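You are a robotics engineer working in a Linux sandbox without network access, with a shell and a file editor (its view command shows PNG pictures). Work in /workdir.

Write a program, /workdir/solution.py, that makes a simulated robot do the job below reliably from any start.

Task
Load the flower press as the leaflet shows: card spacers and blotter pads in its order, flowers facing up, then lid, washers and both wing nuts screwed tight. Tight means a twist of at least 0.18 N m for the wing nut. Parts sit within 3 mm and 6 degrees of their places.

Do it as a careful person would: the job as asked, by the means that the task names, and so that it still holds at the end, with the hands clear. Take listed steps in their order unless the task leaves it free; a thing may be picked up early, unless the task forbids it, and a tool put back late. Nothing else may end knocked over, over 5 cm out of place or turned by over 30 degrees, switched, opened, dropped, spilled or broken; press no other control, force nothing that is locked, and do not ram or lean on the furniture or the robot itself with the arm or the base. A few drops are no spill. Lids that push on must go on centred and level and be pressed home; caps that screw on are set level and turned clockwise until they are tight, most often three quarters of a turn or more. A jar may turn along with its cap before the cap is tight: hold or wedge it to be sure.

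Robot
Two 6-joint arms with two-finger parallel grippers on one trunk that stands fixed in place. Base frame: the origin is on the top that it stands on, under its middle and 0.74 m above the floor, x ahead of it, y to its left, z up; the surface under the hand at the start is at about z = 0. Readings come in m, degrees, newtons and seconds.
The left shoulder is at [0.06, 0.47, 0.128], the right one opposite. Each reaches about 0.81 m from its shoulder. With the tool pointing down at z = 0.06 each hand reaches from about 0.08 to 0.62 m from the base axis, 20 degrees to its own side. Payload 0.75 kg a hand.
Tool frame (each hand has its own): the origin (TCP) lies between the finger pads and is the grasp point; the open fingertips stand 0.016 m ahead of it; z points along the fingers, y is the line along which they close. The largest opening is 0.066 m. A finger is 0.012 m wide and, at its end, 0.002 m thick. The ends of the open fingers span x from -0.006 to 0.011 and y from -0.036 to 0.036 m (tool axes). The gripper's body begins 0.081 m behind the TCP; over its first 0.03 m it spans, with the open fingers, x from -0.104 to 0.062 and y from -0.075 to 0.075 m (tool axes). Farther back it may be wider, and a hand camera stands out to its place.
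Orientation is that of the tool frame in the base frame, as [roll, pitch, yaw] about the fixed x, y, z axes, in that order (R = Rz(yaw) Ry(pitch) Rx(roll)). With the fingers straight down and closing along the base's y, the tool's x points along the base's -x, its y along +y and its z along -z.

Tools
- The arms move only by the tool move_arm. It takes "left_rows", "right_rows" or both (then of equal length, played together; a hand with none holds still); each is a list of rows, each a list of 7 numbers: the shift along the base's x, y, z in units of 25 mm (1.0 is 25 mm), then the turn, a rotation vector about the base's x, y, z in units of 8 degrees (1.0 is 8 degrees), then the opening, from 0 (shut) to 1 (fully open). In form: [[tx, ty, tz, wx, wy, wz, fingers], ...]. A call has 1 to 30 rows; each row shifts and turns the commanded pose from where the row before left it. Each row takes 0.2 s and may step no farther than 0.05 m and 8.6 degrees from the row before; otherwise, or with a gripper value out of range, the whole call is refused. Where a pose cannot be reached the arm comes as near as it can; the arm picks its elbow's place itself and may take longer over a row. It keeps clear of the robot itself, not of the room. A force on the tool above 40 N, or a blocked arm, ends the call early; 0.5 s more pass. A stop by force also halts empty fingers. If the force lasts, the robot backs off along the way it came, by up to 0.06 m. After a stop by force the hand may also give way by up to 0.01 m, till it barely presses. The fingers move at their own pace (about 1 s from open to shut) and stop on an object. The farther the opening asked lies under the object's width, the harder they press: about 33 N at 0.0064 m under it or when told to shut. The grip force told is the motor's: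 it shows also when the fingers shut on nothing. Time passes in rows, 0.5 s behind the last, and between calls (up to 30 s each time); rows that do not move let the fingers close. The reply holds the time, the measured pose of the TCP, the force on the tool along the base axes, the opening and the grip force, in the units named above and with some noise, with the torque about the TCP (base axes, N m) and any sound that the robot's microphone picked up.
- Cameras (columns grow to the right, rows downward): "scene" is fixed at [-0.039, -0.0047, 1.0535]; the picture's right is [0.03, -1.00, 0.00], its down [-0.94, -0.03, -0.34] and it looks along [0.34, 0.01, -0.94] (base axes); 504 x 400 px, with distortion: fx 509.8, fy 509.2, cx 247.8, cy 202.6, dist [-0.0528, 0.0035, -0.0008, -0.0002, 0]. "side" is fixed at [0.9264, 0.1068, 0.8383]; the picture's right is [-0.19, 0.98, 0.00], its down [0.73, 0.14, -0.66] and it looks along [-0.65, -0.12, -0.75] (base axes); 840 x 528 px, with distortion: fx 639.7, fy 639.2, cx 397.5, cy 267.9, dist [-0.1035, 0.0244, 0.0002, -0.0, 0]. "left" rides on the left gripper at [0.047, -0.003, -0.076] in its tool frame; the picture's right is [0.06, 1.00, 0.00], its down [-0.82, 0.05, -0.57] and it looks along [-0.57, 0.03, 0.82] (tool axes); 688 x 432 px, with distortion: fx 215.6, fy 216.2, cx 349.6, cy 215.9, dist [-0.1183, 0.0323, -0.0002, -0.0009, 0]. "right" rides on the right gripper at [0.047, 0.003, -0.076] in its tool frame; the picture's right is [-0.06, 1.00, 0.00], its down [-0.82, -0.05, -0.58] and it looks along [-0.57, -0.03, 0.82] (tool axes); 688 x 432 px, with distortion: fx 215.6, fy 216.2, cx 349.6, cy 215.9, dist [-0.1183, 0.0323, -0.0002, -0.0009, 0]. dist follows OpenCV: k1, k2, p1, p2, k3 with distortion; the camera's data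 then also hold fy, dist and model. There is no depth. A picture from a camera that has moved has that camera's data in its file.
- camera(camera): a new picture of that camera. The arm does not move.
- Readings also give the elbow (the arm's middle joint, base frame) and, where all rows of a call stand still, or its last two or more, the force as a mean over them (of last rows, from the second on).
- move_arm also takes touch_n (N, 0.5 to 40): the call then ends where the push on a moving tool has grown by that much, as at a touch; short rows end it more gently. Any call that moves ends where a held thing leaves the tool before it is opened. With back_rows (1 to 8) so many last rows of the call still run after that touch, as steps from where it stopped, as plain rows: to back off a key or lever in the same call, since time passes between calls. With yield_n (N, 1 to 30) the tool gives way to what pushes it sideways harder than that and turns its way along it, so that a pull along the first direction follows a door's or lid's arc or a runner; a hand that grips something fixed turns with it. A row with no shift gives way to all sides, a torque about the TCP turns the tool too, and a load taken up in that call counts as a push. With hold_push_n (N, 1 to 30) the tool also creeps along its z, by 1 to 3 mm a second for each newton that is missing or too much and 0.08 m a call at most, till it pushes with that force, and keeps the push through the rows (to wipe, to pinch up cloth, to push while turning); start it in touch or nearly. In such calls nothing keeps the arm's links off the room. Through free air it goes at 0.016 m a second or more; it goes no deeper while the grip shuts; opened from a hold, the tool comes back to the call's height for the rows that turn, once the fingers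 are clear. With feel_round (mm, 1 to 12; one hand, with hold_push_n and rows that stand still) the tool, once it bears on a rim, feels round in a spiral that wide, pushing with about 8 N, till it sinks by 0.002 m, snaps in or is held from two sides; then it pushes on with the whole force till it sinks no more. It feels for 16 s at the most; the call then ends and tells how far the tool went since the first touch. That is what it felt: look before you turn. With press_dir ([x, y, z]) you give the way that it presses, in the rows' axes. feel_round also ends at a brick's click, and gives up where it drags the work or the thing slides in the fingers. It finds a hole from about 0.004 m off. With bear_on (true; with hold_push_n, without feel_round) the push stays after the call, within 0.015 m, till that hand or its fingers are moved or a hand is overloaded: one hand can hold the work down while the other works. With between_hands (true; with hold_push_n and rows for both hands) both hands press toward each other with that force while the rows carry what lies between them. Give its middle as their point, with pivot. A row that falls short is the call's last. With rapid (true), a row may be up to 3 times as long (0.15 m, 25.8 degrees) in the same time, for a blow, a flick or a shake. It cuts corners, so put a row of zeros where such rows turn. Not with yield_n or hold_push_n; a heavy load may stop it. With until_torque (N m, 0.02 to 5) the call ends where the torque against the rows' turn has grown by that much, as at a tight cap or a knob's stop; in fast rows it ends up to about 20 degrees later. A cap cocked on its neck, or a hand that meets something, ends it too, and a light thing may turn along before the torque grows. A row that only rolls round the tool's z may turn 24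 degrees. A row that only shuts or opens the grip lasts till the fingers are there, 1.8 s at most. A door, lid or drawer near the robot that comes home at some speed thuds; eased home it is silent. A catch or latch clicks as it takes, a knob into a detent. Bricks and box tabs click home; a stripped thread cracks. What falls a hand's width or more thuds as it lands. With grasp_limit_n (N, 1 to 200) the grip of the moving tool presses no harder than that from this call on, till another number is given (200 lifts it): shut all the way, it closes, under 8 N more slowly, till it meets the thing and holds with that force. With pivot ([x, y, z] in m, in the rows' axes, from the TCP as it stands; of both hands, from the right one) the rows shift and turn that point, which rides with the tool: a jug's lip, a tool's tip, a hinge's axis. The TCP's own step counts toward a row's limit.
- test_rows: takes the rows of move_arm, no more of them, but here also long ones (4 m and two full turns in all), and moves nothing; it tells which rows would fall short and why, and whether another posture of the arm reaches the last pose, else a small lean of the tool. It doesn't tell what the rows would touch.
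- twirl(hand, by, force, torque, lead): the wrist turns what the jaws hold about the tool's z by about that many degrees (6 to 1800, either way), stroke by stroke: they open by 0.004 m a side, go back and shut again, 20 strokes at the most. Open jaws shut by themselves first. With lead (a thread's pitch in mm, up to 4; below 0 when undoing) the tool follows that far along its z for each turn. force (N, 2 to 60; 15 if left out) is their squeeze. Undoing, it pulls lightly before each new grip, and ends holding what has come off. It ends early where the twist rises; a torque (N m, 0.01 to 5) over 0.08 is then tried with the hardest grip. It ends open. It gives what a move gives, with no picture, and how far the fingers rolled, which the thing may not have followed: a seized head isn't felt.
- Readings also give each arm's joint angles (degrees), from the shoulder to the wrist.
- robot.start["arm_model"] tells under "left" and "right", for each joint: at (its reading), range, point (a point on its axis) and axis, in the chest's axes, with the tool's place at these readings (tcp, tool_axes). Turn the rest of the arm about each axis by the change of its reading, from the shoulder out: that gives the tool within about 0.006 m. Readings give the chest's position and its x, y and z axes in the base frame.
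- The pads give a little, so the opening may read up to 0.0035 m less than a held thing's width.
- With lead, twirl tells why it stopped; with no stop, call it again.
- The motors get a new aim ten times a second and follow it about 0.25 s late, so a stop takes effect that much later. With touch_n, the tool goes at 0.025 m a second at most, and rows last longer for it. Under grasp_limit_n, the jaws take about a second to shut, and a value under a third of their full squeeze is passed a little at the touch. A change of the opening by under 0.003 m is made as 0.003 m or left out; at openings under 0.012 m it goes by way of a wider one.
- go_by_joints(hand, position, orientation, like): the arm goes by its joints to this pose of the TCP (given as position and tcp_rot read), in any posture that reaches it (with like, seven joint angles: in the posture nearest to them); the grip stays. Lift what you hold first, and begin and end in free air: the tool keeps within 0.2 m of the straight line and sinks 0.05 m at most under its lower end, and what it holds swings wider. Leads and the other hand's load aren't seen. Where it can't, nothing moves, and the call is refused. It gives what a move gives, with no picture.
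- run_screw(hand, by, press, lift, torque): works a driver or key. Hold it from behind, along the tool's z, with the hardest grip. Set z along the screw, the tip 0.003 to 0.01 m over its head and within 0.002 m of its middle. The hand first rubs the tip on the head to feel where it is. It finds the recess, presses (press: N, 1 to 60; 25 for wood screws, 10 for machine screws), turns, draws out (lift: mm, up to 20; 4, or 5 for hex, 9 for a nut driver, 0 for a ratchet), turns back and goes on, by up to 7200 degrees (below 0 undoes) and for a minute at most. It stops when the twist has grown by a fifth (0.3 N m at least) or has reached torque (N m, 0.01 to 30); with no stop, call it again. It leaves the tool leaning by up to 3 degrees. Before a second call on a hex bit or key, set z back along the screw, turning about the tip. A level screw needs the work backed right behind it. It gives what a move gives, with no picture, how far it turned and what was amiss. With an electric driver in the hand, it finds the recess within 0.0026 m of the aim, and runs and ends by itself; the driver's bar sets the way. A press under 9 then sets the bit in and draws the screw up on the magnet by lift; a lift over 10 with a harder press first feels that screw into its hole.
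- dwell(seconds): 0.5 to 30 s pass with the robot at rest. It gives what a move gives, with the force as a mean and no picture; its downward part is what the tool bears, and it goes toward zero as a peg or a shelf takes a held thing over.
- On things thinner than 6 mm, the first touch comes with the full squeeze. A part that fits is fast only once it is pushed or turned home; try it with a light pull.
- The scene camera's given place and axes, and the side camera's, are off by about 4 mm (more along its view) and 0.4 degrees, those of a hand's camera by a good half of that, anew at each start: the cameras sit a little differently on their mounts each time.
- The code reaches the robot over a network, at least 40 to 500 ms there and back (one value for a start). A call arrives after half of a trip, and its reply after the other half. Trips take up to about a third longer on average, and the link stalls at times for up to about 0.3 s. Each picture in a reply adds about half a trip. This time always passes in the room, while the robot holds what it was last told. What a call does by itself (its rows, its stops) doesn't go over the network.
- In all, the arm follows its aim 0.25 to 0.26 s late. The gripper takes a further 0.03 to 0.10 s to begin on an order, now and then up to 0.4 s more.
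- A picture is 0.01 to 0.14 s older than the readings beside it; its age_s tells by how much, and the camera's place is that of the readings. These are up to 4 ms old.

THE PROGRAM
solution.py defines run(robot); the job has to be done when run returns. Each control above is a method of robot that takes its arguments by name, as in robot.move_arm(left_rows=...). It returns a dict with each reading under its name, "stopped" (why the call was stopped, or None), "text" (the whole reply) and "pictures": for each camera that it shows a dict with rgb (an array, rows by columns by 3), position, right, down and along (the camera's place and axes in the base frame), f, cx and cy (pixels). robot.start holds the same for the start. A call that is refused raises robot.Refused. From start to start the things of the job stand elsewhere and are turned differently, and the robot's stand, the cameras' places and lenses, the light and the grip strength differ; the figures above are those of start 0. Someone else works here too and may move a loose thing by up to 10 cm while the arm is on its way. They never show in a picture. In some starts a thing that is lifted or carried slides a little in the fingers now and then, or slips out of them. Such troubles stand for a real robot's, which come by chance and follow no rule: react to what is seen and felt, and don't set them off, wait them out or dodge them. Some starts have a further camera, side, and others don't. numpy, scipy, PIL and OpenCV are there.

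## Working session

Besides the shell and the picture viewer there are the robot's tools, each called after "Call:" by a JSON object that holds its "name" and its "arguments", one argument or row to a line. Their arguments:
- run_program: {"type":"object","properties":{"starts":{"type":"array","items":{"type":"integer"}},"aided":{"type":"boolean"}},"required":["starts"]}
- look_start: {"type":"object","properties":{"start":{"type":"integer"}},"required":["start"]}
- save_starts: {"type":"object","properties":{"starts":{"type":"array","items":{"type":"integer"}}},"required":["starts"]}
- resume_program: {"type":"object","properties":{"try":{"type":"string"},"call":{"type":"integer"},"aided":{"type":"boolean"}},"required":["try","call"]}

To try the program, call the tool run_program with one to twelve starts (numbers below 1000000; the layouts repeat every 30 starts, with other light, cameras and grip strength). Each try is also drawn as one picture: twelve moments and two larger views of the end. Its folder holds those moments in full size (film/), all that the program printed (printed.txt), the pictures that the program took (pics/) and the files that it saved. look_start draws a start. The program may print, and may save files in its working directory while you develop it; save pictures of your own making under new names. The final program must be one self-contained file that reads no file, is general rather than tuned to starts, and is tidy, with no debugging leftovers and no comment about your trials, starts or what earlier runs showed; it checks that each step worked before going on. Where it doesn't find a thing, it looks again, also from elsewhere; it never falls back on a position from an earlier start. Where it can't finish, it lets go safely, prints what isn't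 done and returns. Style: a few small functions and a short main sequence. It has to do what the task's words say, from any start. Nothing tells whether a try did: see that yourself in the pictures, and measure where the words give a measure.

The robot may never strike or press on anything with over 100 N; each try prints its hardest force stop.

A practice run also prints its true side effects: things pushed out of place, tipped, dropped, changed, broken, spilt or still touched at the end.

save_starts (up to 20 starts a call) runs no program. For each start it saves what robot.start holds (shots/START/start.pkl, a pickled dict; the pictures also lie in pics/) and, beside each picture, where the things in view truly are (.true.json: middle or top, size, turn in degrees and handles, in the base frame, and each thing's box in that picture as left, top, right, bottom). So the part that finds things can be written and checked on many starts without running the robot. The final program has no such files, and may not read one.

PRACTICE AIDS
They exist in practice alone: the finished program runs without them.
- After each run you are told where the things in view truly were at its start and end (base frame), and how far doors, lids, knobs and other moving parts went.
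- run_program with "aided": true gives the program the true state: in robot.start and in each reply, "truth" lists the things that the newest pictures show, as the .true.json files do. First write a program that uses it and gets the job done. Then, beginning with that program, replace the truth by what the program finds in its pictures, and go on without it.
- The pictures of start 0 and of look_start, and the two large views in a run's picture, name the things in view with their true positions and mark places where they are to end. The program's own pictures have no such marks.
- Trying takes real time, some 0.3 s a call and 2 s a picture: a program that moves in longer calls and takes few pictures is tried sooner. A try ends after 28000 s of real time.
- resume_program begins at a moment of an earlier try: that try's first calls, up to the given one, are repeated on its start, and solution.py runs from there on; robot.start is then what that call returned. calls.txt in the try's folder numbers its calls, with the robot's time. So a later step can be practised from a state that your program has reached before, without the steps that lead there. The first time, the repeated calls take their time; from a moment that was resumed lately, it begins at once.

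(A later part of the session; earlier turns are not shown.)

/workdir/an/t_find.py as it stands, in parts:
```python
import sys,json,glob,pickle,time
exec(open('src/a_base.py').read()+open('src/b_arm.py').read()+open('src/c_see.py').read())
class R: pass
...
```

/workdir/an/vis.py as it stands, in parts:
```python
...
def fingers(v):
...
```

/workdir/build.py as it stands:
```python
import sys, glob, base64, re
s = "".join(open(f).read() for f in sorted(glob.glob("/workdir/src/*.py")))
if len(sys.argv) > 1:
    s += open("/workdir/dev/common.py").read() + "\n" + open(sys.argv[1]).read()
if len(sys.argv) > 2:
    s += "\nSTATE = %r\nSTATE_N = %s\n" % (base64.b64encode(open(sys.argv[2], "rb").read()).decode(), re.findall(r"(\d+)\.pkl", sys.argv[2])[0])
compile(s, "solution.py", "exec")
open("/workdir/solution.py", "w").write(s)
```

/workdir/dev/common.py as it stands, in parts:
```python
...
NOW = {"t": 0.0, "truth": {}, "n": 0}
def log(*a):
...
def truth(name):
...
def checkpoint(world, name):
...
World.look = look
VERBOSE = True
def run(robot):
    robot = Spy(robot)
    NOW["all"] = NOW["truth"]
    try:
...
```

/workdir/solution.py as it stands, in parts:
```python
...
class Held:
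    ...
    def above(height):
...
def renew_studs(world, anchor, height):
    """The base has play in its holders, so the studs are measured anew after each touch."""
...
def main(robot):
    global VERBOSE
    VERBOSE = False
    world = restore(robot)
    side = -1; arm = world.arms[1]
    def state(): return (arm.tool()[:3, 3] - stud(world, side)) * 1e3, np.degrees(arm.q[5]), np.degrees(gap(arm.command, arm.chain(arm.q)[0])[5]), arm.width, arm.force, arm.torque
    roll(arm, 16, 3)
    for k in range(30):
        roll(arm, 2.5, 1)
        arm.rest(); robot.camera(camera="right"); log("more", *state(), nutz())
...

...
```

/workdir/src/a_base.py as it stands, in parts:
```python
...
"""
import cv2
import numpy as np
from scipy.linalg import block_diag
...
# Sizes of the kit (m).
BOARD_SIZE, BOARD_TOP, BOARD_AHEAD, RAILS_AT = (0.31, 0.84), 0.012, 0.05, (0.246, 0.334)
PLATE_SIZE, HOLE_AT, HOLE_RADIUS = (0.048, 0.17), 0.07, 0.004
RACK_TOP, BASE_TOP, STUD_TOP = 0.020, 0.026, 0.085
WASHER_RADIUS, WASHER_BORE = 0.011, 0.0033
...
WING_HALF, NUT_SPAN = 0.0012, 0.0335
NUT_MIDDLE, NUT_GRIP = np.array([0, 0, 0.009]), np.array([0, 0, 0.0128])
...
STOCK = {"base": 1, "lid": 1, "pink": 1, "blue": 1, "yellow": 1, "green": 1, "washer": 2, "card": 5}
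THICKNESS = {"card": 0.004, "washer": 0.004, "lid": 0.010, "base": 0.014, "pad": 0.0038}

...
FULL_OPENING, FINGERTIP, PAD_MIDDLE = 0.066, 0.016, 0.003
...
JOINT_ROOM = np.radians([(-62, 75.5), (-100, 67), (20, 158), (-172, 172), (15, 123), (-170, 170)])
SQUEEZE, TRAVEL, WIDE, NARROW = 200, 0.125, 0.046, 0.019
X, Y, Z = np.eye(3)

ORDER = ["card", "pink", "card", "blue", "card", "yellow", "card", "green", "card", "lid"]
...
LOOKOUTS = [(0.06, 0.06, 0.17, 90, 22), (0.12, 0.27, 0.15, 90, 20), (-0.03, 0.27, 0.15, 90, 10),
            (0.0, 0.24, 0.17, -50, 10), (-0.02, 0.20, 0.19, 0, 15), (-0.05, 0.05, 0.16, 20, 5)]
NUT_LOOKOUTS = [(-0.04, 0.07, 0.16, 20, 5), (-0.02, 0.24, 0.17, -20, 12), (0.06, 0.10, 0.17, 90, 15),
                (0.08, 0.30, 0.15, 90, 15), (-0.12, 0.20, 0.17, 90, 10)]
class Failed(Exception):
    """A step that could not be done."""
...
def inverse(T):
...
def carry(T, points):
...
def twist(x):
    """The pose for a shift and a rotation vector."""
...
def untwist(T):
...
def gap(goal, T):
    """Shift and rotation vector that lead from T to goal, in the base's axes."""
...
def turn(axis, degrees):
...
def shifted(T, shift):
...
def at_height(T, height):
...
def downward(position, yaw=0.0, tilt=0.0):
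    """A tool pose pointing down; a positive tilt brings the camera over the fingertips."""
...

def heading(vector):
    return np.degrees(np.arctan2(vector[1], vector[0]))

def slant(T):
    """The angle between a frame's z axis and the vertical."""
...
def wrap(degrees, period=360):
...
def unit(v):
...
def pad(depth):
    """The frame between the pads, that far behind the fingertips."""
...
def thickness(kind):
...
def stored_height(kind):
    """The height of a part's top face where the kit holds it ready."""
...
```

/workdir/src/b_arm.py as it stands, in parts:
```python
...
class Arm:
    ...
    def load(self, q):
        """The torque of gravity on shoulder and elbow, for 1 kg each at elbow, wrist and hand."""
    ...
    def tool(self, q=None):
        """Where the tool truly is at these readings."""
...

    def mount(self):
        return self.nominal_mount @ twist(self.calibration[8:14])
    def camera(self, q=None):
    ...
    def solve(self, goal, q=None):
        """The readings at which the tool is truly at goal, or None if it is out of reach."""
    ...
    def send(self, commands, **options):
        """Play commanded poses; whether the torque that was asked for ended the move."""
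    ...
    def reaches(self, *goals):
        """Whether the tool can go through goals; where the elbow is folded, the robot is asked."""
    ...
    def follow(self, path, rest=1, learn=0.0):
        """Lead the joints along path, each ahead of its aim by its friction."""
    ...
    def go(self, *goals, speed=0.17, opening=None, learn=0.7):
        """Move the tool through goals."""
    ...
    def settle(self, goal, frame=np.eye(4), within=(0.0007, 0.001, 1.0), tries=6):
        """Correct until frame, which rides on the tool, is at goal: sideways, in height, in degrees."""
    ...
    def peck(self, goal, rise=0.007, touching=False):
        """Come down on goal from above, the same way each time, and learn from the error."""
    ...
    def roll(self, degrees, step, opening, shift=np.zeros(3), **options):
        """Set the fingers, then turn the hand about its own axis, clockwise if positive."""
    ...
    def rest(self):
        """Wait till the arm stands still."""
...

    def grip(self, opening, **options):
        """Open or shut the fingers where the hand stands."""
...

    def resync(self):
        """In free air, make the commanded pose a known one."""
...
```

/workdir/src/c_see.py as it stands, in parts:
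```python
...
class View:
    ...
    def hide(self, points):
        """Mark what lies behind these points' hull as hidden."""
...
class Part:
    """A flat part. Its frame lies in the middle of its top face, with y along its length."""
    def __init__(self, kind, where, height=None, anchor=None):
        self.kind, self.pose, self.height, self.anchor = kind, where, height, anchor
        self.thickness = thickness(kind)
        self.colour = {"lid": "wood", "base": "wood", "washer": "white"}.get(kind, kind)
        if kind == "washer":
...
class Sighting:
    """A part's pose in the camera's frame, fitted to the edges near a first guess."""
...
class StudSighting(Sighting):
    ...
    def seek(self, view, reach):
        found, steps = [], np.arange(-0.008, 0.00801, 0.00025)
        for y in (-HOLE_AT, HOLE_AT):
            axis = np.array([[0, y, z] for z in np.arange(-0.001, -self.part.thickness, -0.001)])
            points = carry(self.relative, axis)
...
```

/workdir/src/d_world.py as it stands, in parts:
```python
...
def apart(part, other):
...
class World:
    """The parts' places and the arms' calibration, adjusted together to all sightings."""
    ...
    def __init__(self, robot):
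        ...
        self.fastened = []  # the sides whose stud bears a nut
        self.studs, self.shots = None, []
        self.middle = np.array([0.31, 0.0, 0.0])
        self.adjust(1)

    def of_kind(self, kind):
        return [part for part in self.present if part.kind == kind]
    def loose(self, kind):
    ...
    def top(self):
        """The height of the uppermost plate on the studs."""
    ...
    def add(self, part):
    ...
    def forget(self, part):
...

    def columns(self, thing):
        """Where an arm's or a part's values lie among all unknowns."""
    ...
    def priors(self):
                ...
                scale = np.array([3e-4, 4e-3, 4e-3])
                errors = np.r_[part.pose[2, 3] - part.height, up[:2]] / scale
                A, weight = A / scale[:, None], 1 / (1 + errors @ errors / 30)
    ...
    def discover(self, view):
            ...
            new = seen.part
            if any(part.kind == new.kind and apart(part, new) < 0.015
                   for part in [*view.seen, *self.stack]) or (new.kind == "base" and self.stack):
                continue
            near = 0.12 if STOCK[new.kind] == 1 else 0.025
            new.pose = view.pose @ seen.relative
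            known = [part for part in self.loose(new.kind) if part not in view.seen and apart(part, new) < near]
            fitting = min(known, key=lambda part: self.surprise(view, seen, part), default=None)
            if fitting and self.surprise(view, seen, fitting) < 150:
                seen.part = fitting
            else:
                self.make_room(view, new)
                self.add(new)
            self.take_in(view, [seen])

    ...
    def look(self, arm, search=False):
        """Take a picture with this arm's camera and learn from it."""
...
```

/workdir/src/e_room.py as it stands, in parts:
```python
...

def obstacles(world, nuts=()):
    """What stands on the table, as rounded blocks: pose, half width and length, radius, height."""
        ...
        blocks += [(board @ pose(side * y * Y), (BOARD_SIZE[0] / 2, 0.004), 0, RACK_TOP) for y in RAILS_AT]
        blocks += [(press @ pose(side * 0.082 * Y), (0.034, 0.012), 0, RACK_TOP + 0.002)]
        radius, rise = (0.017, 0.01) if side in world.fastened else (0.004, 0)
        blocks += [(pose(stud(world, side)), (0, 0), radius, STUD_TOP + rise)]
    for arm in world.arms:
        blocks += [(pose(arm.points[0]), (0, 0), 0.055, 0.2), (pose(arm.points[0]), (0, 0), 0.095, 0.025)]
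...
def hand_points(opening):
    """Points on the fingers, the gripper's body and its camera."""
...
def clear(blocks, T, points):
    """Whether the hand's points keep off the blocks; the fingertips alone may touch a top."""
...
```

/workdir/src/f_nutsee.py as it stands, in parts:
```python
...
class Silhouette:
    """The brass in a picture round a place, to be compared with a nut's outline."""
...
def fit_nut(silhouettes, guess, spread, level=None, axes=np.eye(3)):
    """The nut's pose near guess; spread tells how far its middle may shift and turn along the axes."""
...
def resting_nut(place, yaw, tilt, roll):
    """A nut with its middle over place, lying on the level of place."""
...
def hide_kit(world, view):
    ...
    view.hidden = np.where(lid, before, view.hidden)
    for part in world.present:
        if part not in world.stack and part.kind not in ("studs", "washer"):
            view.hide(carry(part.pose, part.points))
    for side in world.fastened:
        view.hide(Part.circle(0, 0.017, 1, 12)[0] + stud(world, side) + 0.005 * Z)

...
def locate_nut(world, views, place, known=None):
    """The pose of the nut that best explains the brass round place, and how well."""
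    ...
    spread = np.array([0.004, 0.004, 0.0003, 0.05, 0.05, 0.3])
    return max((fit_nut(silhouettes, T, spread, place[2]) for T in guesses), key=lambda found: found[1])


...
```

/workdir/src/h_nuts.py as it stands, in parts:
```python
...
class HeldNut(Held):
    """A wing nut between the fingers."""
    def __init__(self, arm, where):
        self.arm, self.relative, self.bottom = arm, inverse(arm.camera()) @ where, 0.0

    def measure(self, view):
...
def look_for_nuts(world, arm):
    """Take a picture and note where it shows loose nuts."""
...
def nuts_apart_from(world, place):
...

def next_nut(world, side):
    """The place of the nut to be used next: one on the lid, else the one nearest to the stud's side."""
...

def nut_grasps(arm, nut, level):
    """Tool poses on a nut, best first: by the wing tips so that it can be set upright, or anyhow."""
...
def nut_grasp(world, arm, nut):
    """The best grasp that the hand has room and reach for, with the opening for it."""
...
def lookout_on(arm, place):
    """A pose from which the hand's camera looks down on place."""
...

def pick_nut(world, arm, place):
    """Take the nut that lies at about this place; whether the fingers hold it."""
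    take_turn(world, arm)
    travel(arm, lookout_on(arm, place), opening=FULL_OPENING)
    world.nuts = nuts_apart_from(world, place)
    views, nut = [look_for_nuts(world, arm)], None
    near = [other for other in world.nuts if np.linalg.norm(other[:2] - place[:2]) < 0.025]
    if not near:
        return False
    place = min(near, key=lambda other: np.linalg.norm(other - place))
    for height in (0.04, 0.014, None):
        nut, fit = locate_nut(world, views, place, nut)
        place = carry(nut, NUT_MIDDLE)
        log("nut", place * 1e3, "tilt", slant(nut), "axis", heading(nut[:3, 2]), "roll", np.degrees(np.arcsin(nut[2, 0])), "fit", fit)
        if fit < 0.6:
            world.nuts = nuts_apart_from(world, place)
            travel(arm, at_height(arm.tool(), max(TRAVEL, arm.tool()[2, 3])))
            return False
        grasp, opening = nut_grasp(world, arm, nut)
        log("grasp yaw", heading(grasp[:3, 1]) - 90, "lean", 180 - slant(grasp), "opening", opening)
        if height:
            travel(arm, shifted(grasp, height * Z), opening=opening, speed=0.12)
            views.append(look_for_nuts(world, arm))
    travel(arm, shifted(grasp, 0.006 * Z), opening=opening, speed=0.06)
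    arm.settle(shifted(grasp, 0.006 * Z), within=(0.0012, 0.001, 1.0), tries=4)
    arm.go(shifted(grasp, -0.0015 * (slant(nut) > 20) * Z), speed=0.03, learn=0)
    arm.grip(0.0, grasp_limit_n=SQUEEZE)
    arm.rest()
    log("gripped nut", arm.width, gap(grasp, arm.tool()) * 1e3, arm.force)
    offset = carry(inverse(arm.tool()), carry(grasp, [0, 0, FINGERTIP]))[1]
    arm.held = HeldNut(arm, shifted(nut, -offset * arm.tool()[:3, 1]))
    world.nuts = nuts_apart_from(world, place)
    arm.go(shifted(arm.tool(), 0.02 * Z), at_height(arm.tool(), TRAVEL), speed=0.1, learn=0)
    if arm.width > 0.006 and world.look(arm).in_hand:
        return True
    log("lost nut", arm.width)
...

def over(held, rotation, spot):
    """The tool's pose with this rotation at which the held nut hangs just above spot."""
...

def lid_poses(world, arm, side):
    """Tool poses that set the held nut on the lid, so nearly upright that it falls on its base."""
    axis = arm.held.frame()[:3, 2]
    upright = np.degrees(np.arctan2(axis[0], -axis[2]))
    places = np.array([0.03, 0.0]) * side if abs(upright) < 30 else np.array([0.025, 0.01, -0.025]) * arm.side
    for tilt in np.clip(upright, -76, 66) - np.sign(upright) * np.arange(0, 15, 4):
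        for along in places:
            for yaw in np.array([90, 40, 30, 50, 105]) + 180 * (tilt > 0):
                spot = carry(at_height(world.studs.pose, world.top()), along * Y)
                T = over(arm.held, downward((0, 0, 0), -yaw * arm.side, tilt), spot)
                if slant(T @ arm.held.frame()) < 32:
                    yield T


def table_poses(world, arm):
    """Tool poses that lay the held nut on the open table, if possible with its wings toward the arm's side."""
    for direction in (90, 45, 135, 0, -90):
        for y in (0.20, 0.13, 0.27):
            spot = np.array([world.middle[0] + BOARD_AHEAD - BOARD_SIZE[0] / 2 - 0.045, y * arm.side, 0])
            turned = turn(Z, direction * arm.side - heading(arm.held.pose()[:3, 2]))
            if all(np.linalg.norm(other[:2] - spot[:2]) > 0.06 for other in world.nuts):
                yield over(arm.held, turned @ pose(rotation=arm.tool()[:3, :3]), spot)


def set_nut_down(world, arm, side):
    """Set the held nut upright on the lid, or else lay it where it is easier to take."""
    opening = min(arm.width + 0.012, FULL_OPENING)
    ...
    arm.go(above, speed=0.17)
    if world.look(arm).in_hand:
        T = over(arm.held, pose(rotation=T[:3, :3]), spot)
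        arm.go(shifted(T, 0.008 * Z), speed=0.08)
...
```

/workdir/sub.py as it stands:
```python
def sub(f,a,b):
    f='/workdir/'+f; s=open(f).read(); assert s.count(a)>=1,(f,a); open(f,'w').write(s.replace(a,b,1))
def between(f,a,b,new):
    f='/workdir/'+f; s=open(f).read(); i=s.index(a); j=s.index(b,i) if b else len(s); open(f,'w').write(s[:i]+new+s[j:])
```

```bash
cd /workdir; cat > src/e_plates.py <<'E'

# ---------------------------------------------------------------- getting about and finding things

def travel(arm, goal, **options):
    """Go to goal by way of a height that clears the studs."""
    T, way = arm.tool(), []
    if np.linalg.norm(T[:2, 3] - goal[:2, 3]) > 0.02 or np.linalg.norm(gap(goal, T)[3:]) > 0.3:
        way = [at_height(P, TRAVEL) for P in (T, goal) if P[2, 3] < TRAVEL - 0.005]
    arm.go(*way, goal, **options)


def park(arm):
    """Lift the hand and take it over its own side of the board."""
    travel(arm, downward([0.27, 0.36 * arm.side, 0.20], 45 * arm.side, 10), speed=0.22)


def take_turn(world, arm):
    """Get the other hand out of the way."""
    world.busy, other = arm, world.arm(-arm.side)
    if other.tool()[1, 3] * other.side < 0.28:
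        park(other)


def visit(world, arm, lookout):
    """Take the hand to a lookout; whether it is within reach."""
    x, y, z, yaw, tilt = lookout
    T = downward(world.middle + [x, y * arm.side, z], yaw * arm.side, tilt)
    if not arm.reaches(T):
        return False
    take_turn(world, arm)
    travel(arm, T, speed=0.22, opening=FULL_OPENING)
    return True


def survey(world, arm, lookout):
    if visit(world, arm, lookout):
        world.look(arm, search=True)
        for base in world.of_kind("base"):
            world.middle = base.pose[:3, 3] * [1, 1, 0]


def find(world, kind):
    """The loose parts of this kind; if none is known, both hands look for one."""
    arms = world.busy, world.arm(-world.busy.side)
    for lookouts in (LOOKOUTS, MORE_LOOKOUTS):
        for arm, lookout in product(arms, lookouts):
            if not world.loose(kind):
                survey(world, arm, lookout)
    if not world.loose(kind):
        raise Failed(f"no {NAMES[kind]} is to be seen")
    return world.loose(kind)


def confirm(world, arm, part):
    """Look whether the part is where it is taken to be."""
    if part not in world.look(arm).seen:
        world.forget(part)
        raise Failed(f"the {NAMES[part.kind]} is not where it should be")


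def find_press(world):
    """Look over the whole board from several places, which also calibrates the arms."""
    for arm, lookout in product(world.arms, LOOKOUTS):
        survey(world, arm, lookout)
    world.stack = find(world, "base")[:1]
    world.renew_studs(BASE_TOP)


# ---------------------------------------------------------------- taking plates and washers

class Held:
    """A part between the fingers, with its pose in the camera's frame."""

    def __init__(self, arm, part):
        self.arm, self.part, self.origin = arm, Part(part.kind, None), arm.tool()
        self.relative, self.bottom = inverse(arm.camera()) @ part.pose, -part.thickness

    def frame(self):
        return self.arm.mount() @ self.relative

    def pose(self):
        return self.arm.camera() @ self.relative

    def measure(self, view):
        """Find the part anew, also if it has slid or swung; whether it was found."""
        spread = np.r_[[0.003] * 3, [0.08, 0.03, 0.03]]
        best = None
        for slide, swing in product((0, -0.007, 0.007), (0, -0.15, 0.15)):
            seen = Sighting(view, self.part, self.relative @ twist([0, slide, 0, swing, 0, 0]), spread, (10, 6, 3, 2, 2))
            if seen.matched > 0.65 and (best is None or seen.matched > best.matched):
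                best = seen
                if best.matched > 0.9:
                    break
        if best:
            log("held", self.part.kind, "%.2f" % best.matched, untwist(inverse(self.relative) @ best.relative) * 1e3)
            self.relative = best.relative
        corners = np.r_[self.part.points, self.part.points - self.part.thickness * Z]
        view.hide(carry(view.pose @ self.relative, corners))
        return best is not None


def check_hold(world, arm):
    """Measure the thing in the fingers; it has to be there."""
    if arm.width < EMPTY or not world.look(arm).in_hand:
        raise Failed(f"the {arm.name} hand has lost its hold")


def flat_grasps(arm, part):
    """Tool poses on a plate or a washer, best first."""
    middle = carry(part.pose, [0, 0, 0.002 - part.thickness])
    if part.kind == "washer":
        depths, places, tilts = (0.005, 0.003, 0.0005), (0,), (15, 25, 35, 5)
        yaws = arm.side * np.array([90, 110, 45, 0, -45, -90])
    else:
        depths, places, tilts = (0.007, 0.003, 0.0005), (0.008, -0.01, 0.025, -0.025), (20, 26, 32, 12)
        yaws = wrap(heading(part.pose[:3, 0]), 180) + arm.side * np.array([90, -90])
    for depth, along, yaw, tilt in product(depths, places, yaws, tilts):
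        T = downward(middle, yaw, tilt)
        yield shifted(T, along * unit(T[:3, 0] * [1, 1, 0])) @ inverse(pad(depth))


def flat_grasp(world, arms, part, target):
    """An arm, its grasp and its opening, such that it can take the part and bring it to target."""
    blocks = obstacles(world, world.nuts, part)
    for arm, spare in product(arms, (0.018, 0.008)):
        points = hand_points(part.width + spare)
        for T in flat_grasps(arm, part):
            end = target @ inverse(part.pose) @ T
            if part.kind == "washer":
                end = facing(end, 90 * arm.side)
            if clear(blocks, T, points) and arm.reaches(T, at_height(T, TRAVEL + 0.005), at_height(end, TRAVEL)):
                log("grasp", part.kind, arm.name, "yaw", heading(T[:3, 1]) - 90, "lean", 180 - slant(T), T[:3, 3] * 1e3, spare)
                return arm, inverse(part.pose) @ T, part.width + spare
    world.forget(part)
    raise Failed(f"there is no room to grasp the {NAMES[part.kind]}")


def pick(world, arms, part, target):
    """Take a plate or a washer where it lies; the arm that holds it."""
    arm, grasp, opening = flat_grasp(world, arms, part, target)
    take_turn(world, arm)
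    travel(arm, shifted(part.pose @ grasp, 0.05 * Z), opening=opening)
    confirm(world, arm, part)
    arm.go(shifted(part.pose @ grasp, 0.014 * Z), speed=0.08)
    confirm(world, arm, part)
    arm.settle(part.pose @ grasp, within=(0.0015, 0.001, 1.0))
    arm.grip(0.0)
    log("gripped", part.kind, arm.width, arm.squeeze, gap(part.pose @ grasp, arm.tool()) * 1e3)
    world.forget(part)
    if abs(arm.width - part.width) > 0.006:
        raise Failed(f"the fingers have missed the {NAMES[part.kind]}")
    arm.held = Held(arm, part)
    arm.go(shifted(arm.tool(), 0.02 * Z), speed=0.06, learn=0)
    return arm


def let_go(arm, opening, height=TRAVEL):
    arm.held = None
    arm.grip(opening)
    arm.go(shifted(arm.tool(), 0.012 * Z), at_height(arm.tool(), height), speed=0.1, learn=0)


# ---------------------------------------------------------------- stacking plates

def thread(world, arm, place):
    """Lower the held plate over the studs to place(), the pose that its top face is to have."""
    held = arm.held

    def over_studs(rise):
        return at_height(place(), STUD_TOP + rise + held.part.thickness)

    travel(arm, shifted(over_studs(0.02), [-0.055, 0.02 * arm.side, 0]) @ inverse(held.frame()))
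    check_hold(world, arm)
    for _ in range(5):
        arm.go(over_studs(0.015) @ inverse(held.frame()), speed=0.08)
        check_hold(world, arm)
        arm.go(over_studs(0.009) @ inverse(held.frame()), speed=0.05)
        arm.settle(over_studs(0.003), held.frame(), within=(0.0007, 0.0018, 0.5), tries=8)
        log("aligned", gap(over_studs(0.003), held.pose()) * 1e3)
        arm.go(over_studs(-0.007) @ inverse(held.frame()), speed=0.025, learn=0)
        check_hold(world, arm)
        log("entered", gap(over_studs(-0.007), held.pose()) * 1e3)
        if carry(held.pose(), held.part.points)[:, 2].max() - held.part.thickness < STUD_TOP - 0.003:
            arm.go(shifted(place(), 0.007 * Z) @ inverse(held.frame()), speed=0.05, learn=0)
            return
    raise Failed(f"the {NAMES[held.part.kind]} does not go over the studs")


def sits_at(part, T):
    return np.linalg.norm(part.pose[:3, 3] - T[:3, 3]) < 0.003 and slant(part.pose) < 4


def stack_plate(world, kind):
    """Put a plate of this kind on the studs: one that lies on others, else one on the busy hand's side."""
    height = world.top() + thickness(kind)

    def place():
        return pose([*world.studs.pose[:2, 3], height]) @ turn(Z, heading(world.studs.pose[:3, 0]))

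    part = max(find(world, kind), key=lambda p: (p.pose[2, 3] > stored_height(kind) + 0.002, p.pose[1, 3] * world.busy.side))
    if not sits_at(part, place()):
        arm = pick(world, sorted(world.arms, key=lambda arm: arm.distance(part.pose[:3, 3])), part, place())
        thread(world, arm, place)
        let_go(arm, FULL_OPENING)
        world.forget(world.stack[-1])
        world.renew_studs(height)
        part = world.add(Part(kind, place(), height, world.studs))
        confirm(world, arm, part)
    log("placed", kind, gap(part.pose, place()) * 1e3)
    part.height = height
    world.stack.append(part)
E
cat > src/g_washers.py <<'E'

# ---------------------------------------------------------------- washers

def set_on_stud(world, arm, side, attitude, depth):
    """Bring the held washer or nut down on a stud till it has sunk by depth; attitude() turns the tool."""
    held = arm.held

    def goal(rise):
        T = pose(rotation=attitude()[:3, :3])
        return shifted(T, world.stud(side) + rise * Z - carry(T @ held.frame(), held.bottom * Z))

    def error():
        return world.stud(side) - carry(held.pose(), held.bottom * Z)

    travel(arm, shifted(goal(0.015), -0.025 * unit(attitude()[:3, 0] * [1, 1, 0])))
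    check_hold(world, arm)
    arm.go(goal(0.012), speed=0.05)
    check_hold(world, arm)
    hover, touch = goal(0.003), goal(-depth - 0.002)
    for _ in range(5):
        arm.peck(hover)
        log("hover", error() * 1e3)
        if np.linalg.norm(error()[:2]) < 0.0007 and abs(error()[2] + 0.003) < 0.0015:
            break
    arm.go(touch, speed=0.012, learn=0)
    for attempt in range(12):
        log("peck", error() * 1e3, arm.force)
        if error()[2] > depth - 0.0015:
            return
        offset = 0.0008 * (attempt > 1) * np.array([np.cos(2.4 * attempt), np.sin(2.4 * attempt), 0])
        arm.peck(shifted(touch, offset), rise=depth + 0.007, touching=True)
    raise Failed("the stud is not to be hit")


def stack_washer(world, side):
    """Put a washer on the stud at this side."""
    height = world.top() + THICKNESS["washer"]

    def place():
        return at_height(pose(world.stud(side)), height)

    def level():
        tip = twist(np.r_[0, 0, 0, np.cross(arm.held.pose()[:3, 2], Z)])
        return facing(tip @ arm.tool(), 90 * arm.side)

    part = min(find(world, "washer"), key=lambda part: np.linalg.norm(part.pose[:3, 3] - place()[:3, 3]))
    if not sits_at(part, place()):
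        arm = pick(world, [world.arm(side), world.arm(-side)], part, place())
        set_on_stud(world, arm, side, level, 0.004)
        arm.go(shifted(arm.tool(), (height + 0.005 - arm.held.pose()[2, 3]) * Z), speed=0.02, learn=0)
        let_go(arm, 0.04)
        world.renew_studs(height)
        part = world.add(Part("washer", place(), height))
        confirm(world, arm, part)
    log("placed washer", gap(part.pose, place()) * 1e3)
    world.stack.append(part)
E
cat > src/i_screw.py <<'E'

# ---------------------------------------------------------------- screwing

def is_upright(arm):
    """Whether the nut is held by its wing tips with its axis along the fingers."""
    frame = arm.held.frame()
    return slant(frame) > 174 and abs(frame[1, 0]) > 0.95 and arm.width > NUT_SPAN - 0.004


def start_nut(world, side):
    """Get a nut upright into this side's hand, by way of the lid, and turn it on to the thread."""
    own = world.arm(side)
    for _ in range(5):
        place = next_nut(world, side)
        arm = own if own.distance(place) < (0.56 if place[2] > world.top() else 0.53) else world.arm(-side)
        pick_nut(world, arm, place)
        if arm is own and is_upright(arm):
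            yaw = heading(world.stud(side) - arm.points[0]) + 150
            set_on_stud(world, arm, side, lambda: downward((0, 0, 0), yaw), 0.0025)
            if not is_upright(arm):
                raise Failed("the wing nut has slid in the fingers")
            arm.held = None
            world.fastened.append(side)
            arm.roll(300, 15, 0.0)
            arm.grip(WIDE)
            return
        set_nut_down(world, arm, side)
    raise Failed("the wing nut does not come upright")


def nut_on_stud(world, arm, side):
    """The pose of the nut on this stud, seen from above it and, if need be, from other sides."""
    axis = world.stud(side)
    for yaw in (0, 60, -60):
        T = downward(axis + 0.04 * Z, heading(axis - arm.points[0]) + yaw)
        travel(arm, T, opening=WIDE, speed=0.1)
        seen = Silhouette(world.look(arm), axis + 0.004 * Z)
        guesses = [pose(axis - depth * Z) @ turn(Z, yaw) for depth in (0.002, 0.006, 0.01) for yaw in range(0, 180, 15)]
        nut, fit = fit_nut([seen], max(guesses, key=seen.overlap), np.r_[0.0005, 0.0005, 0.003, 0.01, 0.01, 0.3])
        log("on stud", (nut[:3, 3] - axis) * 1e3, heading(nut[:3, 0]), "fit", fit, nutz())
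        if fit > 0.7:
            return nut
    world.fastened.remove(side)
    raise Failed("the wing nut has come off the stud")


def straddle(world, arm, side, nut):
    """Bring the open fingers down on either side of the wings; where the tool is to stay."""
    place = np.r_[world.stud(side)[:2], nut[2, 3] + 0.005 + FINGERTIP]
    yaw = heading(place - arm.points[0]) + 30
    goal = downward(place, yaw + wrap(heading(nut[:3, 0]) - yaw, 180))
    arm.go(shifted(goal, 0.008 * Z), opening=WIDE, speed=0.05)
    arm.settle(goal, within=(0.0015, 0.0015, 1.0))
    arm.lead = np.zeros(6)
    arm.follow([arm.q])
    return place


def swing_back(arm, place):
    """Open the fingers and take them back behind the wings."""
    arm.roll(-180 - WING_PLAY, 22, WIDE, shift=0.5 * (place - arm.tool()[:3, 3]))


def run_down(world, arm, place):
    """Push the wings round, half a turn a stroke, till the nut resists; the wrist's idle torque.

    The fingers do not clamp the nut, so they cannot lift the press out of its holders.
    """
    idle = [WRIST_FRICTION]
    for _ in range(17):
        if arm.roll(WRIST_END - np.degrees(arm.q[5]), 22, NARROW, until_torque=0.1):
            log("seat", len(idle), np.degrees(arm.q[5]), (place - arm.tool()[:3, 3]) * 1e3, np.array(idle))
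            return np.mean(idle)
        idle.append(arm.torque[2])
        place[2] = max(place[2] - PITCH / 2, world.top() + THICKNESS["washer"] + 0.005 + FINGERTIP)
        log("stroke", (place - arm.tool()[:3, 3]) * 1e3, arm.width, arm.torque)
        swing_back(arm, place)
    raise Failed("the wing nut does not come to its seat")


def draw_tight(arm, place, idle):
    """Turn on in small steps till the torque stays well above what counts as tight."""
    torques = [0.0]
    for _ in range(30):
        if np.degrees(arm.q[5]) > WRIST_END - 4:
            arm.roll(WING_PLAY - 221, 22, WIDE)
            arm.roll(-WING_PLAY, 22, WIDE)
            arm.roll(WING_PLAY - 5, 22, NARROW)
        arm.roll(7, 4, NARROW)
        torques.append(arm.torque[2] - idle)
        if min(torques[-2:]) > TIGHT + 0.08:
            log("tight", np.array(torques))
            arm.roll(-20, 10, NARROW)
            return np.mean(torques[-2:])
    log("not tight", np.array(torques))
    raise Failed("the wing nut does not get tight")


def fasten_nut(world, side):
    """Screw a wing nut tight on the stud at this side."""
    arm, seat = world.arm(side), world.top() + THICKNESS["washer"]
    if side not in world.fastened:
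        start_nut(world, side)
    take_turn(world, arm)
    world.renew_studs(seat)
    place = straddle(world, arm, side, nut_on_stud(world, arm, side))
    torque = draw_tight(arm, place, run_down(world, arm, place))
    let_go(arm, WIDE)
    arm.resync()
    world.renew_studs(seat)
    if nut_on_stud(world, arm, side)[2, 3] > seat + 0.0035:
        raise Failed("the wing nut binds above its seat")
    print(f"The {arm.name} wing nut is tight at about {torque:.2f} N m.")


def nut_order(world):
    """The sides in the order in which they get their nuts.

    A hand sets a nut upright from its own end of the press, which has to be free for that.
    So the side that may need the other hand's help comes first.
    """
    seek_nuts(world, 2)
    first = 1 if sum(place[1] for place in world.nuts) < 0 else -1
    return first, -first
E
cat > src/z_main.py <<'E'

# ---------------------------------------------------------------- the job

def back_off(world, arm):
    """After a setback: put back what the hand holds, open and lift it, and look round."""
    arm.rest()
    if arm.held and arm.width > EMPTY:
        travel(arm, shifted(arm.held.origin, 0.003 * Z), speed=0.1, learn=0)
    arm.held = None
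    if arm.width > EMPTY:
        arm.grip(min(arm.width + 0.012, FULL_OPENING))
    for height in (0.16, 0.14, TRAVEL):
        if arm.solve(at_height(arm.tool(), height), arm.q) is not None:
            arm.go(at_height(arm.tool(), height), speed=0.1, learn=0)
            break
    arm.resync()
    arm.grip(FULL_OPENING)
    world.look(arm, search=True)


def persist(world, step, *arguments):
    """Do a step of the job, anew after each setback."""
    for _ in range(TRIES):
        try:
            return step(world, *arguments)
        except Failed as trouble:
            log("SETBACK", step.__name__, arguments, trouble)
            reason = trouble
            back_off(world, world.busy)
    raise reason


def load_press(world):
    persist(world, find_press)
    for kind in ORDER:
        persist(world, stack_plate, kind)
    for side in (world.busy.side, -world.busy.side):
        persist(world, stack_washer, side)
    for side in persist(world, nut_order):
        persist(world, fasten_nut, side)


def run(robot):
    world = World(robot)
    try:
        for arm in world.arms:
            arm.resync()
        load_press(world)
        print("The press is loaded and screwed tight.")
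    except (Failed, robot.Refused) as trouble:
        print(f"Not finished: {trouble}.")
    for arm in world.arms:
        park(arm)
E
python3 - <<'E'
from sub import *
f='src/a_base.py'
sub(f,'import cv2\n','from itertools import product\n\nimport cv2\n')
sub(f,'SQUEEZE, TRAVEL, WIDE, NARROW = 200, 0.125, 0.046, 0.019\n','TRAVEL, EMPTY, WIDE, NARROW = 0.125, 0.004, 0.046, 0.019\nWRIST_END, WING_PLAY, WRIST_FRICTION, PITCH, TIGHT, TRIES = 160, 41, 0.05, 0.001, 0.18, 6\n')
sub(f,'RAILS_AT = (0.31, 0.84), 0.012, 0.05, (0.246, 0.334)','RAILS_AT = (0.31, 0.84), 0.012, 0.05, (0.246, 0.334)')
sub(f,'THICKNESS = {','''NAMES = {"base": "press base", "lid": "lid", "card": "card spacer", "washer": "washer",
         **{colour: colour + " blotter pad" for colour in ("pink", "blue", "yellow", "green")}}
THICKNESS = {''')
sub(f,'NUT_LOOKOUTS =','''MORE_LOOKOUTS = [(0.14, 0.29, 0.13, 90, 25), (0.11, 0.10, 0.14, 90, 28), (-0.07, 0.12, 0.15, -20, 5),
                 (0.03, 0.36, 0.16, -60, 15), (-0.12, 0.20, 0.17, 90, 10), (0.02, 0.12, 0.22, 60, 20)]
NUT_LOOKOUTS =''')
sub(f,'def heading(','''def facing(T, yaw):
    """The tool's pose, swung about the vertical till it has this yaw."""
    return pose(T[:3, 3]) @ turn(Z, yaw + 90 - heading(T[:3, 1])) @ pose(rotation=T[:3, :3])


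def heading(''')
f='src/b_arm.py'
between(f,'    def grip(self','    def resync','''    def grip(self, opening):
        """Open or shut the fingers where the hand stands."""
        self.opening = opening
        self.send([self.command] * 2)
        if opening == 0:
            self.rest()

''')
sub(f,'    def mount(self):','''    def distance(self, point):
        return np.linalg.norm(point[:2] - self.points[0, :2])

    def mount(self):''')
f='src/c_see.py'
sub(f,'''        self.thickness = thickness(kind)
''','''        self.thickness, self.width = thickness(kind), 2 * WASHER_RADIUS if kind == "washer" else PLATE_SIZE[0]
''')
f='src/d_world.py'
sub(f,'''        self.studs, self.shots = None, []
''','''        self.studs, self.shots, self.busy = None, [], self.arms[0]
''')
sub(f,'    def of_kind(','''    def arm(self, side):
        return self.arms[side < 0]

    def stud(self, side):
        return carry(self.studs.pose, [0, side * HOLE_AT, 0])

    def of_kind(''')
sub(f,'    def columns(','''    def renew_studs(self, covered):
        """The base has play in its holders, so the studs are measured anew after each touch."""
        anchor = self.studs or self.stack[0]
        self.forget(self.studs)
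        self.studs = self.add(Part("studs", at_height(anchor.pose, STUD_TOP), STUD_TOP, anchor))
        self.studs.thickness = STUD_TOP - covered
        self.studs.bare = [side for side in (-1, 1) if side not in self.fastened]
        for i, part in enumerate(self.stack):
            if part in self.present and part.kind != "base":
                self.forget(part)
                anchor = None if part.kind == "washer" else self.studs
                self.stack[i] = self.add(Part(part.kind, part.pose, part.height, anchor))

    def columns(''')
sub(f,'errors = np.r_[part.pose[2, 3] - part.height, up[:2]] / scale','errors = np.r_[min(part.pose[2, 3] - np.atleast_1d(part.height), key=abs), up[:2]] / scale')
sub(f,'''            if any(part.kind == new.kind and apart(part, new) < 0.015
                   for part in [*view.seen, *self.stack]) or (new.kind == "base" and self.stack):
                continue
            near = 0.12 if STOCK[new.kind] == 1 else 0.025
            new.pose = view.pose @ seen.relative
''','''            new.pose = view.pose @ seen.relative
            twins = [part for part in [*view.seen, *self.stack] if part.kind == new.kind and apart(part, new) < 0.015]
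            if self.stack:
                new.height = np.array([0, BOARD_TOP, RACK_TOP, RACK_TOP + 0.004, self.top()]) + new.thickness
                twins = [part for part in twins if part in view.seen or new.pose[2, 3] < part.pose[2, 3] + 0.005]
            if twins or (new.kind == "base" and self.stack):
                continue
            near = 0.12 if STOCK[new.kind] == 1 else 0.025
''')
sub('src/c_see.py','''        for y in (-HOLE_AT, HOLE_AT):
            axis = np.array([[0, y, z]''','''        for side in self.part.bare:
            axis = np.array([[0, side * HOLE_AT, z]''')
f='src/e_room.py'
sub(f,'def obstacles(world, nuts=()):','def obstacles(world, nuts, wanted=None):')
sub(f,'pose(stud(world, side))','pose(world.stud(side))')
sub(f,'''        blocks += [(press @''','''        blocks += [(board @ pose([0.08, side * 0.044, 0]), (0.072, 0.004), 0, RACK_TOP)]
        blocks += [(press @''')
sub(f,'''    for arm in world.arms:''','''    for part in world.present:
        if part.kind in NAMES and part not in (wanted, *world.stack):
            half = (0, 0) if part.kind == "washer" else np.array(PLATE_SIZE) / 2
            blocks += [(part.pose, half, WASHER_RADIUS * (part.kind == "washer"), part.pose[2, 3])]
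    for arm in world.arms:''')
sub('src/f_nutsee.py','stud(world, side)','world.stud(side)')
f='src/h_nuts.py'
sub(f,'''        self.arm, self.relative, self.bottom = arm, inverse(arm.camera()) @ where, 0.0
''','''        self.arm, self.origin = arm, arm.tool()
        self.relative, self.bottom = inverse(arm.camera()) @ where, 0.0
''')
between(f,'def next_nut','def nut_grasps','''def seek_nuts(world, count):
    """Look from one place after another till so many loose nuts are known, or at least one."""
    for lookouts in (NUT_LOOKOUTS[:2], NUT_LOOKOUTS[2:]):
        for arm, lookout in product((world.busy, world.arm(-world.busy.side)), lookouts):
            if len(world.nuts) < count and visit(world, arm, lookout):
                look_for_nuts(world, arm)
    if not world.nuts:
        raise Failed("no wing nut is to be seen")


def next_nut(world, side):
    """The place of the nut to be used next: one on the lid, else the one nearest to this side."""
    seek_nuts(world, 1)
    return max(world.nuts, key=lambda place: (place[2] > world.top(), place[1] * side))


''')
between(f,'def pick_nut','def over(','''def pick_nut(world, arm, place):
    """Take the nut that lies at about this place."""
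    take_turn(world, arm)
    world.nuts = nuts_apart_from(world, place)
    travel(arm, lookout_on(arm, place), opening=FULL_OPENING)
    views, nut = [look_for_nuts(world, arm)], None
    near = [other for other in world.nuts if np.linalg.norm(other[:2] - place[:2]) < 0.03]
    if not near:
        raise Failed("the wing nut is not where it was")
    place = min(near, key=lambda other: np.linalg.norm(other - place))
    for height in (0.04, 0.014, None):
        nut, fit = locate_nut(world, views, place, nut)
        place = carry(nut, NUT_MIDDLE)
        log("nut", place * 1e3, "tilt", slant(nut), "axis", heading(nut[:3, 2]), "roll", np.degrees(np.arcsin(nut[2, 0])), "fit", fit, nutz())
        if fit < (0.6 if len(views) > 1 else 0.4):
            raise Failed("the wing nut cannot be made out")
        grasp, opening = nut_grasp(world, arm, nut)
        if height:
            travel(arm, shifted(grasp, height * Z), opening=opening, speed=0.12)
            views.append(look_for_nuts(world, arm))
    log("grasp yaw", heading(grasp[:3, 1]) - 90, "lean", 180 - slant(grasp), "opening", opening)
    travel(arm, shifted(grasp, 0.006 * Z), opening=opening, speed=0.06)
    arm.settle(shifted(grasp, 0.006 * Z), within=(0.0012, 0.001, 1.0), tries=4)
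    arm.go(shifted(grasp, -0.0015 * (slant(nut) > 20) * Z), speed=0.03, learn=0)
    arm.grip(0.0)
    log("gripped nut", arm.width, gap(grasp, arm.tool()) * 1e3, arm.force)
    offset = carry(inverse(arm.tool()), carry(grasp, [0, 0, FINGERTIP]))[1]
    arm.held = HeldNut(arm, shifted(nut, -offset * arm.tool()[:3, 1]))
    world.nuts = nuts_apart_from(world, place)
    arm.go(shifted(arm.tool(), 0.02 * Z), at_height(arm.tool(), TRAVEL), speed=0.1, learn=0)
    check_hold(world, arm)
    log("holding", untwist(arm.held.frame())[:3] * 1e3, "tilt", 180 - slant(arm.held.frame()), nutz())


''')
between(f,'def lid_poses','def table_poses','''def lid_poses(world, arm, side):
    """Tool poses that set the held nut on the lid, so nearly upright that it falls on its base."""
    wings, _, axis = arm.held.frame()[:3, :3].T
    upright = np.degrees(np.arctan2(axis[0], -axis[2]))
    if abs(upright) > 30 and (abs(wings[1]) < 0.9 or arm.width < NUT_SPAN - 0.006):
        return
    places = side * np.array([0.03, 0.022, 0.01, -0.025])
    tilts = np.clip(upright, -76, 66) - np.sign(upright) * np.arange(0, 15, 4)
    for along, tilt, yaw in product(places, tilts, (90, 40, 30, 50, 105)):
        spot = carry(at_height(world.studs.pose, world.top()), along * Y)
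        T = over(arm.held, downward((0, 0, 0), -(yaw + 180 * (tilt > 0)) * arm.side, tilt), spot)
        if slant(T @ arm.held.frame()) < 32:
            yield T


''')
between(f,'def table_poses','def set_nut_down','''def table_poses(world, arm):
    """Tool poses that lay the held nut on the open table, its wings toward the hand that is to take it."""
    taker = -arm.side if arm.side in world.fastened else arm.side
    places = (0.20, 0.13, 0.27) if taker == arm.side else (0.04, 0.0, -0.03)
    for direction, y in product((90, 45, 135, 0, -90), places):
        spot = np.array([world.middle[0] + BOARD_AHEAD - BOARD_SIZE[0] / 2 - 0.045, y * taker, 0])
        turned = turn(Z, direction * taker - heading(arm.held.pose()[:3, 2]))
        if all(np.linalg.norm(other[:2] - spot[:2]) > 0.06 for other in world.nuts):
            yield over(arm.held, turned @ pose(rotation=arm.tool()[:3, :3]), spot)


''')
between(f,'    if world.look(arm).in_hand:\n        T = over',None,'''    check_hold(world, arm)
    T = over(arm.held, pose(rotation=T[:3, :3]), spot)
    arm.go(shifted(T, 0.008 * Z), speed=0.08)
    arm.settle(shifted(T, 0.008 * Z), within=(0.002, 0.001, 1.5), tries=3)
    arm.go(shifted(T, -0.002 * Z), speed=0.02, learn=0)
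    log("down", gap(T, arm.tool()) * 1e3, arm.force, slant(arm.held.pose()))
    world.nuts.append(spot + 0.007 * Z)
    let_go(arm, opening, above[2, 3])
''')
sub('src/f_nutsee.py','''    return max((fit_nut(silhouettes, T, spread, place[2]) for T in guesses), key=lambda found: found[1])
''','''    nut, fit = max((fit_nut(silhouettes, T, spread, place[2]) for T in guesses), key=lambda found: found[1])
    if slant(nut) < 12:
        nut, fit = fit_nut(silhouettes, resting_nut(np.r_[carry(nut, NUT_MIDDLE)[:2], place[2]], heading(nut[:3, 0]), 0, 0),
                           spread * [1, 1, 1, 0.05, 0.05, 1], place[2])
    return nut, fit
''')
E
cat >> dev/common.py <<'E'
def nutz():
    return [(x["centre"], x["yaw"], x["tilt"]) for x in truth("wing nut")]
E
python3 - <<'E'
from sub import *
sub('dev/common.py','def run(robot):\n    robot = Spy','job = run\ndef run(robot):\n    robot = Spy')
sub('dev/common.py','VERBOSE = True\n','''VERBOSE = False
_persist = persist
def persist(world, step, *a):
    if step.__name__ != "stack_plate" or a[0] in ("yellow", "lid") or len(world.stack) == 1: checkpoint(world, step.__name__ + "_".join(map(str, a)))
    log("STEP", step.__name__, a)
    return _persist(world, step, *a)
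''')
E
cat > dev/full.py <<'E'
def main(robot):
    job(robot)
E
python3 build.py dev/full.py; python3 -m pyflakes solution.py 2>&1 | head
```

```text
python3.13: No module named pyflakes
```

```bash
cd /workdir; python3 - <<'E'
from sub import *
f='src/i_screw.py'
sub(f,'''            arm.roll(WING_PLAY - 221, 22, WIDE)
            arm.roll(-WING_PLAY, 22, WIDE)
            arm.roll(WING_PLAY - 5, 22, NARROW)
''','''            swing_back(arm, place)
''')
sub(f,'''turn(Z, yaw) for depth in (0.002, 0.006, 0.01) for yaw in range(0, 180, 15)]''','''turn(Z, spin) for depth in (0.002, 0.006, 0.01) for spin in range(0, 180, 15)]''')
sub('src/e_room.py','''        blocks += [(press @''','''        blocks += [(board @ pose([0.03, side * 0.147, 0]), (0, 0), 0.008, RACK_TOP)]
        blocks += [(press @''')
f='src/h_nuts.py'
sub(f,'''def seek_nuts(world, count):
    """Look from one place after another till so many loose nuts are known, or at least one."""
''','''def seek_nuts(world):
    """Look from one place after another till the loose nuts are known, or at least one."""
''')
sub(f,'len(world.nuts) < count and','len(world.nuts) + len(world.fastened) < 2 and')
sub(f,'seek_nuts(world, 1)','seek_nuts(world)')
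sub('src/i_screw.py','seek_nuts(world, 2)','seek_nuts(world)')
f='src/z_main.py'
sub(f,'''    world.look(arm, search=True)
''','''    if sum(part.kind == "washer" for part in world.stack) < 2:
        world.look(arm, search=True)
    else:
        look_for_nuts(world, arm)
''')
sub(f,'except Failed as trouble:','except (Failed, world.robot.Refused) as trouble:')
E
python3 build.py dev/full.py; cat > an/grasps.py <<'E'
exec(open('/workdir/an/load.py').read())
import time
class R:
    def __init__(s,st): s.start=st
    def test_rows(s,**k): s.asked=True; return {"text":"ok"}
seen=set()
for n in range(30):
    st=pickle.load(open(f'/workdir/shots/{n}/start.pkl','rb'))
    tr=json.load(open(glob.glob(f'/workdir/shots/{n}/pics/*scene.true.json')[0]))
    tr=tr if isinstance(tr,list) else tr.get('things',tr)
    b=[t for t in tr if t['name']=='flower press board'][0]['centre']
    if tuple(b) in seen: continue
    seen.add(tuple(b))
    r=R(st); w=World(r)
    B=pose([b[0],b[1],0])
    base=w.add(Part('base',B@pose([-.05,0,.026]),.026)); w.stack=[base]; w.middle=base.pose[:3,3]*[1,1,0]; w.renew_studs(.026)
    parts=[w.add(Part('card',B@pose([x,y,.024]),.024)) for x in (-.115,-.038,.039,.116) for y in (-.29,.29)]
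    parts+=[w.add(Part('yellow',B@pose([.04,0,.024]),.024)),w.add(Part('lid',B@pose([.118,0,.03]),.03))]
    parts+=[w.add(Part('washer',B@pose([.03,y,.024]),.024)) for y in (-.147,.147)]
    base.height=.046
    print(n,b,[[a.reaches(downward(w.middle+[x,y*a.side,z],yaw*a.side,t)) for x,y,z,yaw,t in LOOKOUTS+MORE_LOOKOUTS+NUT_LOOKOUTS].count(False) for a in w.arms])
    for p in parts:
        NOW['log']=[]; r.asked=False; t=time.time()
        tg=at_height(w.studs.pose,.06)
        if p.kind=='washer': tg=at_height(pose(w.stud(np.sign(p.pose[1,3]))),.075)
        try: flat_grasp(w,sorted(w.arms,key=lambda a:a.distance(p.pose[:3,3])),p,tg); l=NOW['log'][-1]
        except Failed as e: l=str(e)
        if r.asked or not ('lean 20 ' in l or 'lean 15 ' in l) or time.time()-t>.5: print('   ',p.pose[:2,3],l,r.asked,'%.1f'%(time.time()-t))
E
python3 an/grasps.py
```

```text
0 [0.38, -0.005, 0.01] [0, 0]
    [ 0.5  -0.01] [0 0] grasp lid right yaw -90 lean 32 [498.    -4.31  28.04] 0.018 False 0.1
1 [0.38, -0.055, 0.01] [0, 0]
    [ 0.27 -0.34] [0 0] grasp card right yaw -90 lean 20 [ 265.   -342.9    29.43] 0.018 True 0.0
7 [0.38, 0.045, 0.01] [0, 0]
    [0.27 0.33] [0 0] grasp card left yaw 90 lean 20 [265.   332.9   29.43] 0.018 True 0.0
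14 [0.33, 0.045, 0.01] [0, 0]
    [0.22 0.33] [0 0] grasp card left yaw 90 lean 20 [215.   332.9   29.43] 0.018 True 0.0
17 [0.33, -0.055, 0.01] [0, 0]
    [ 0.22 -0.34] [0 0] grasp card right yaw -90 lean 20 [ 215.   -342.9    29.43] 0.018 True 0.0
27 [0.33, -0.005, 0.01] [0, 0]
    [ 0.22 -0.29] [0 0] grasp card right yaw -90 lean 20 [ 215.   -292.9    29.43] 0.018 True 0.0
    [0.22 0.28] [0 0] grasp card left yaw 90 lean 20 [215.   282.9   29.43] 0.018 True 0.0
```

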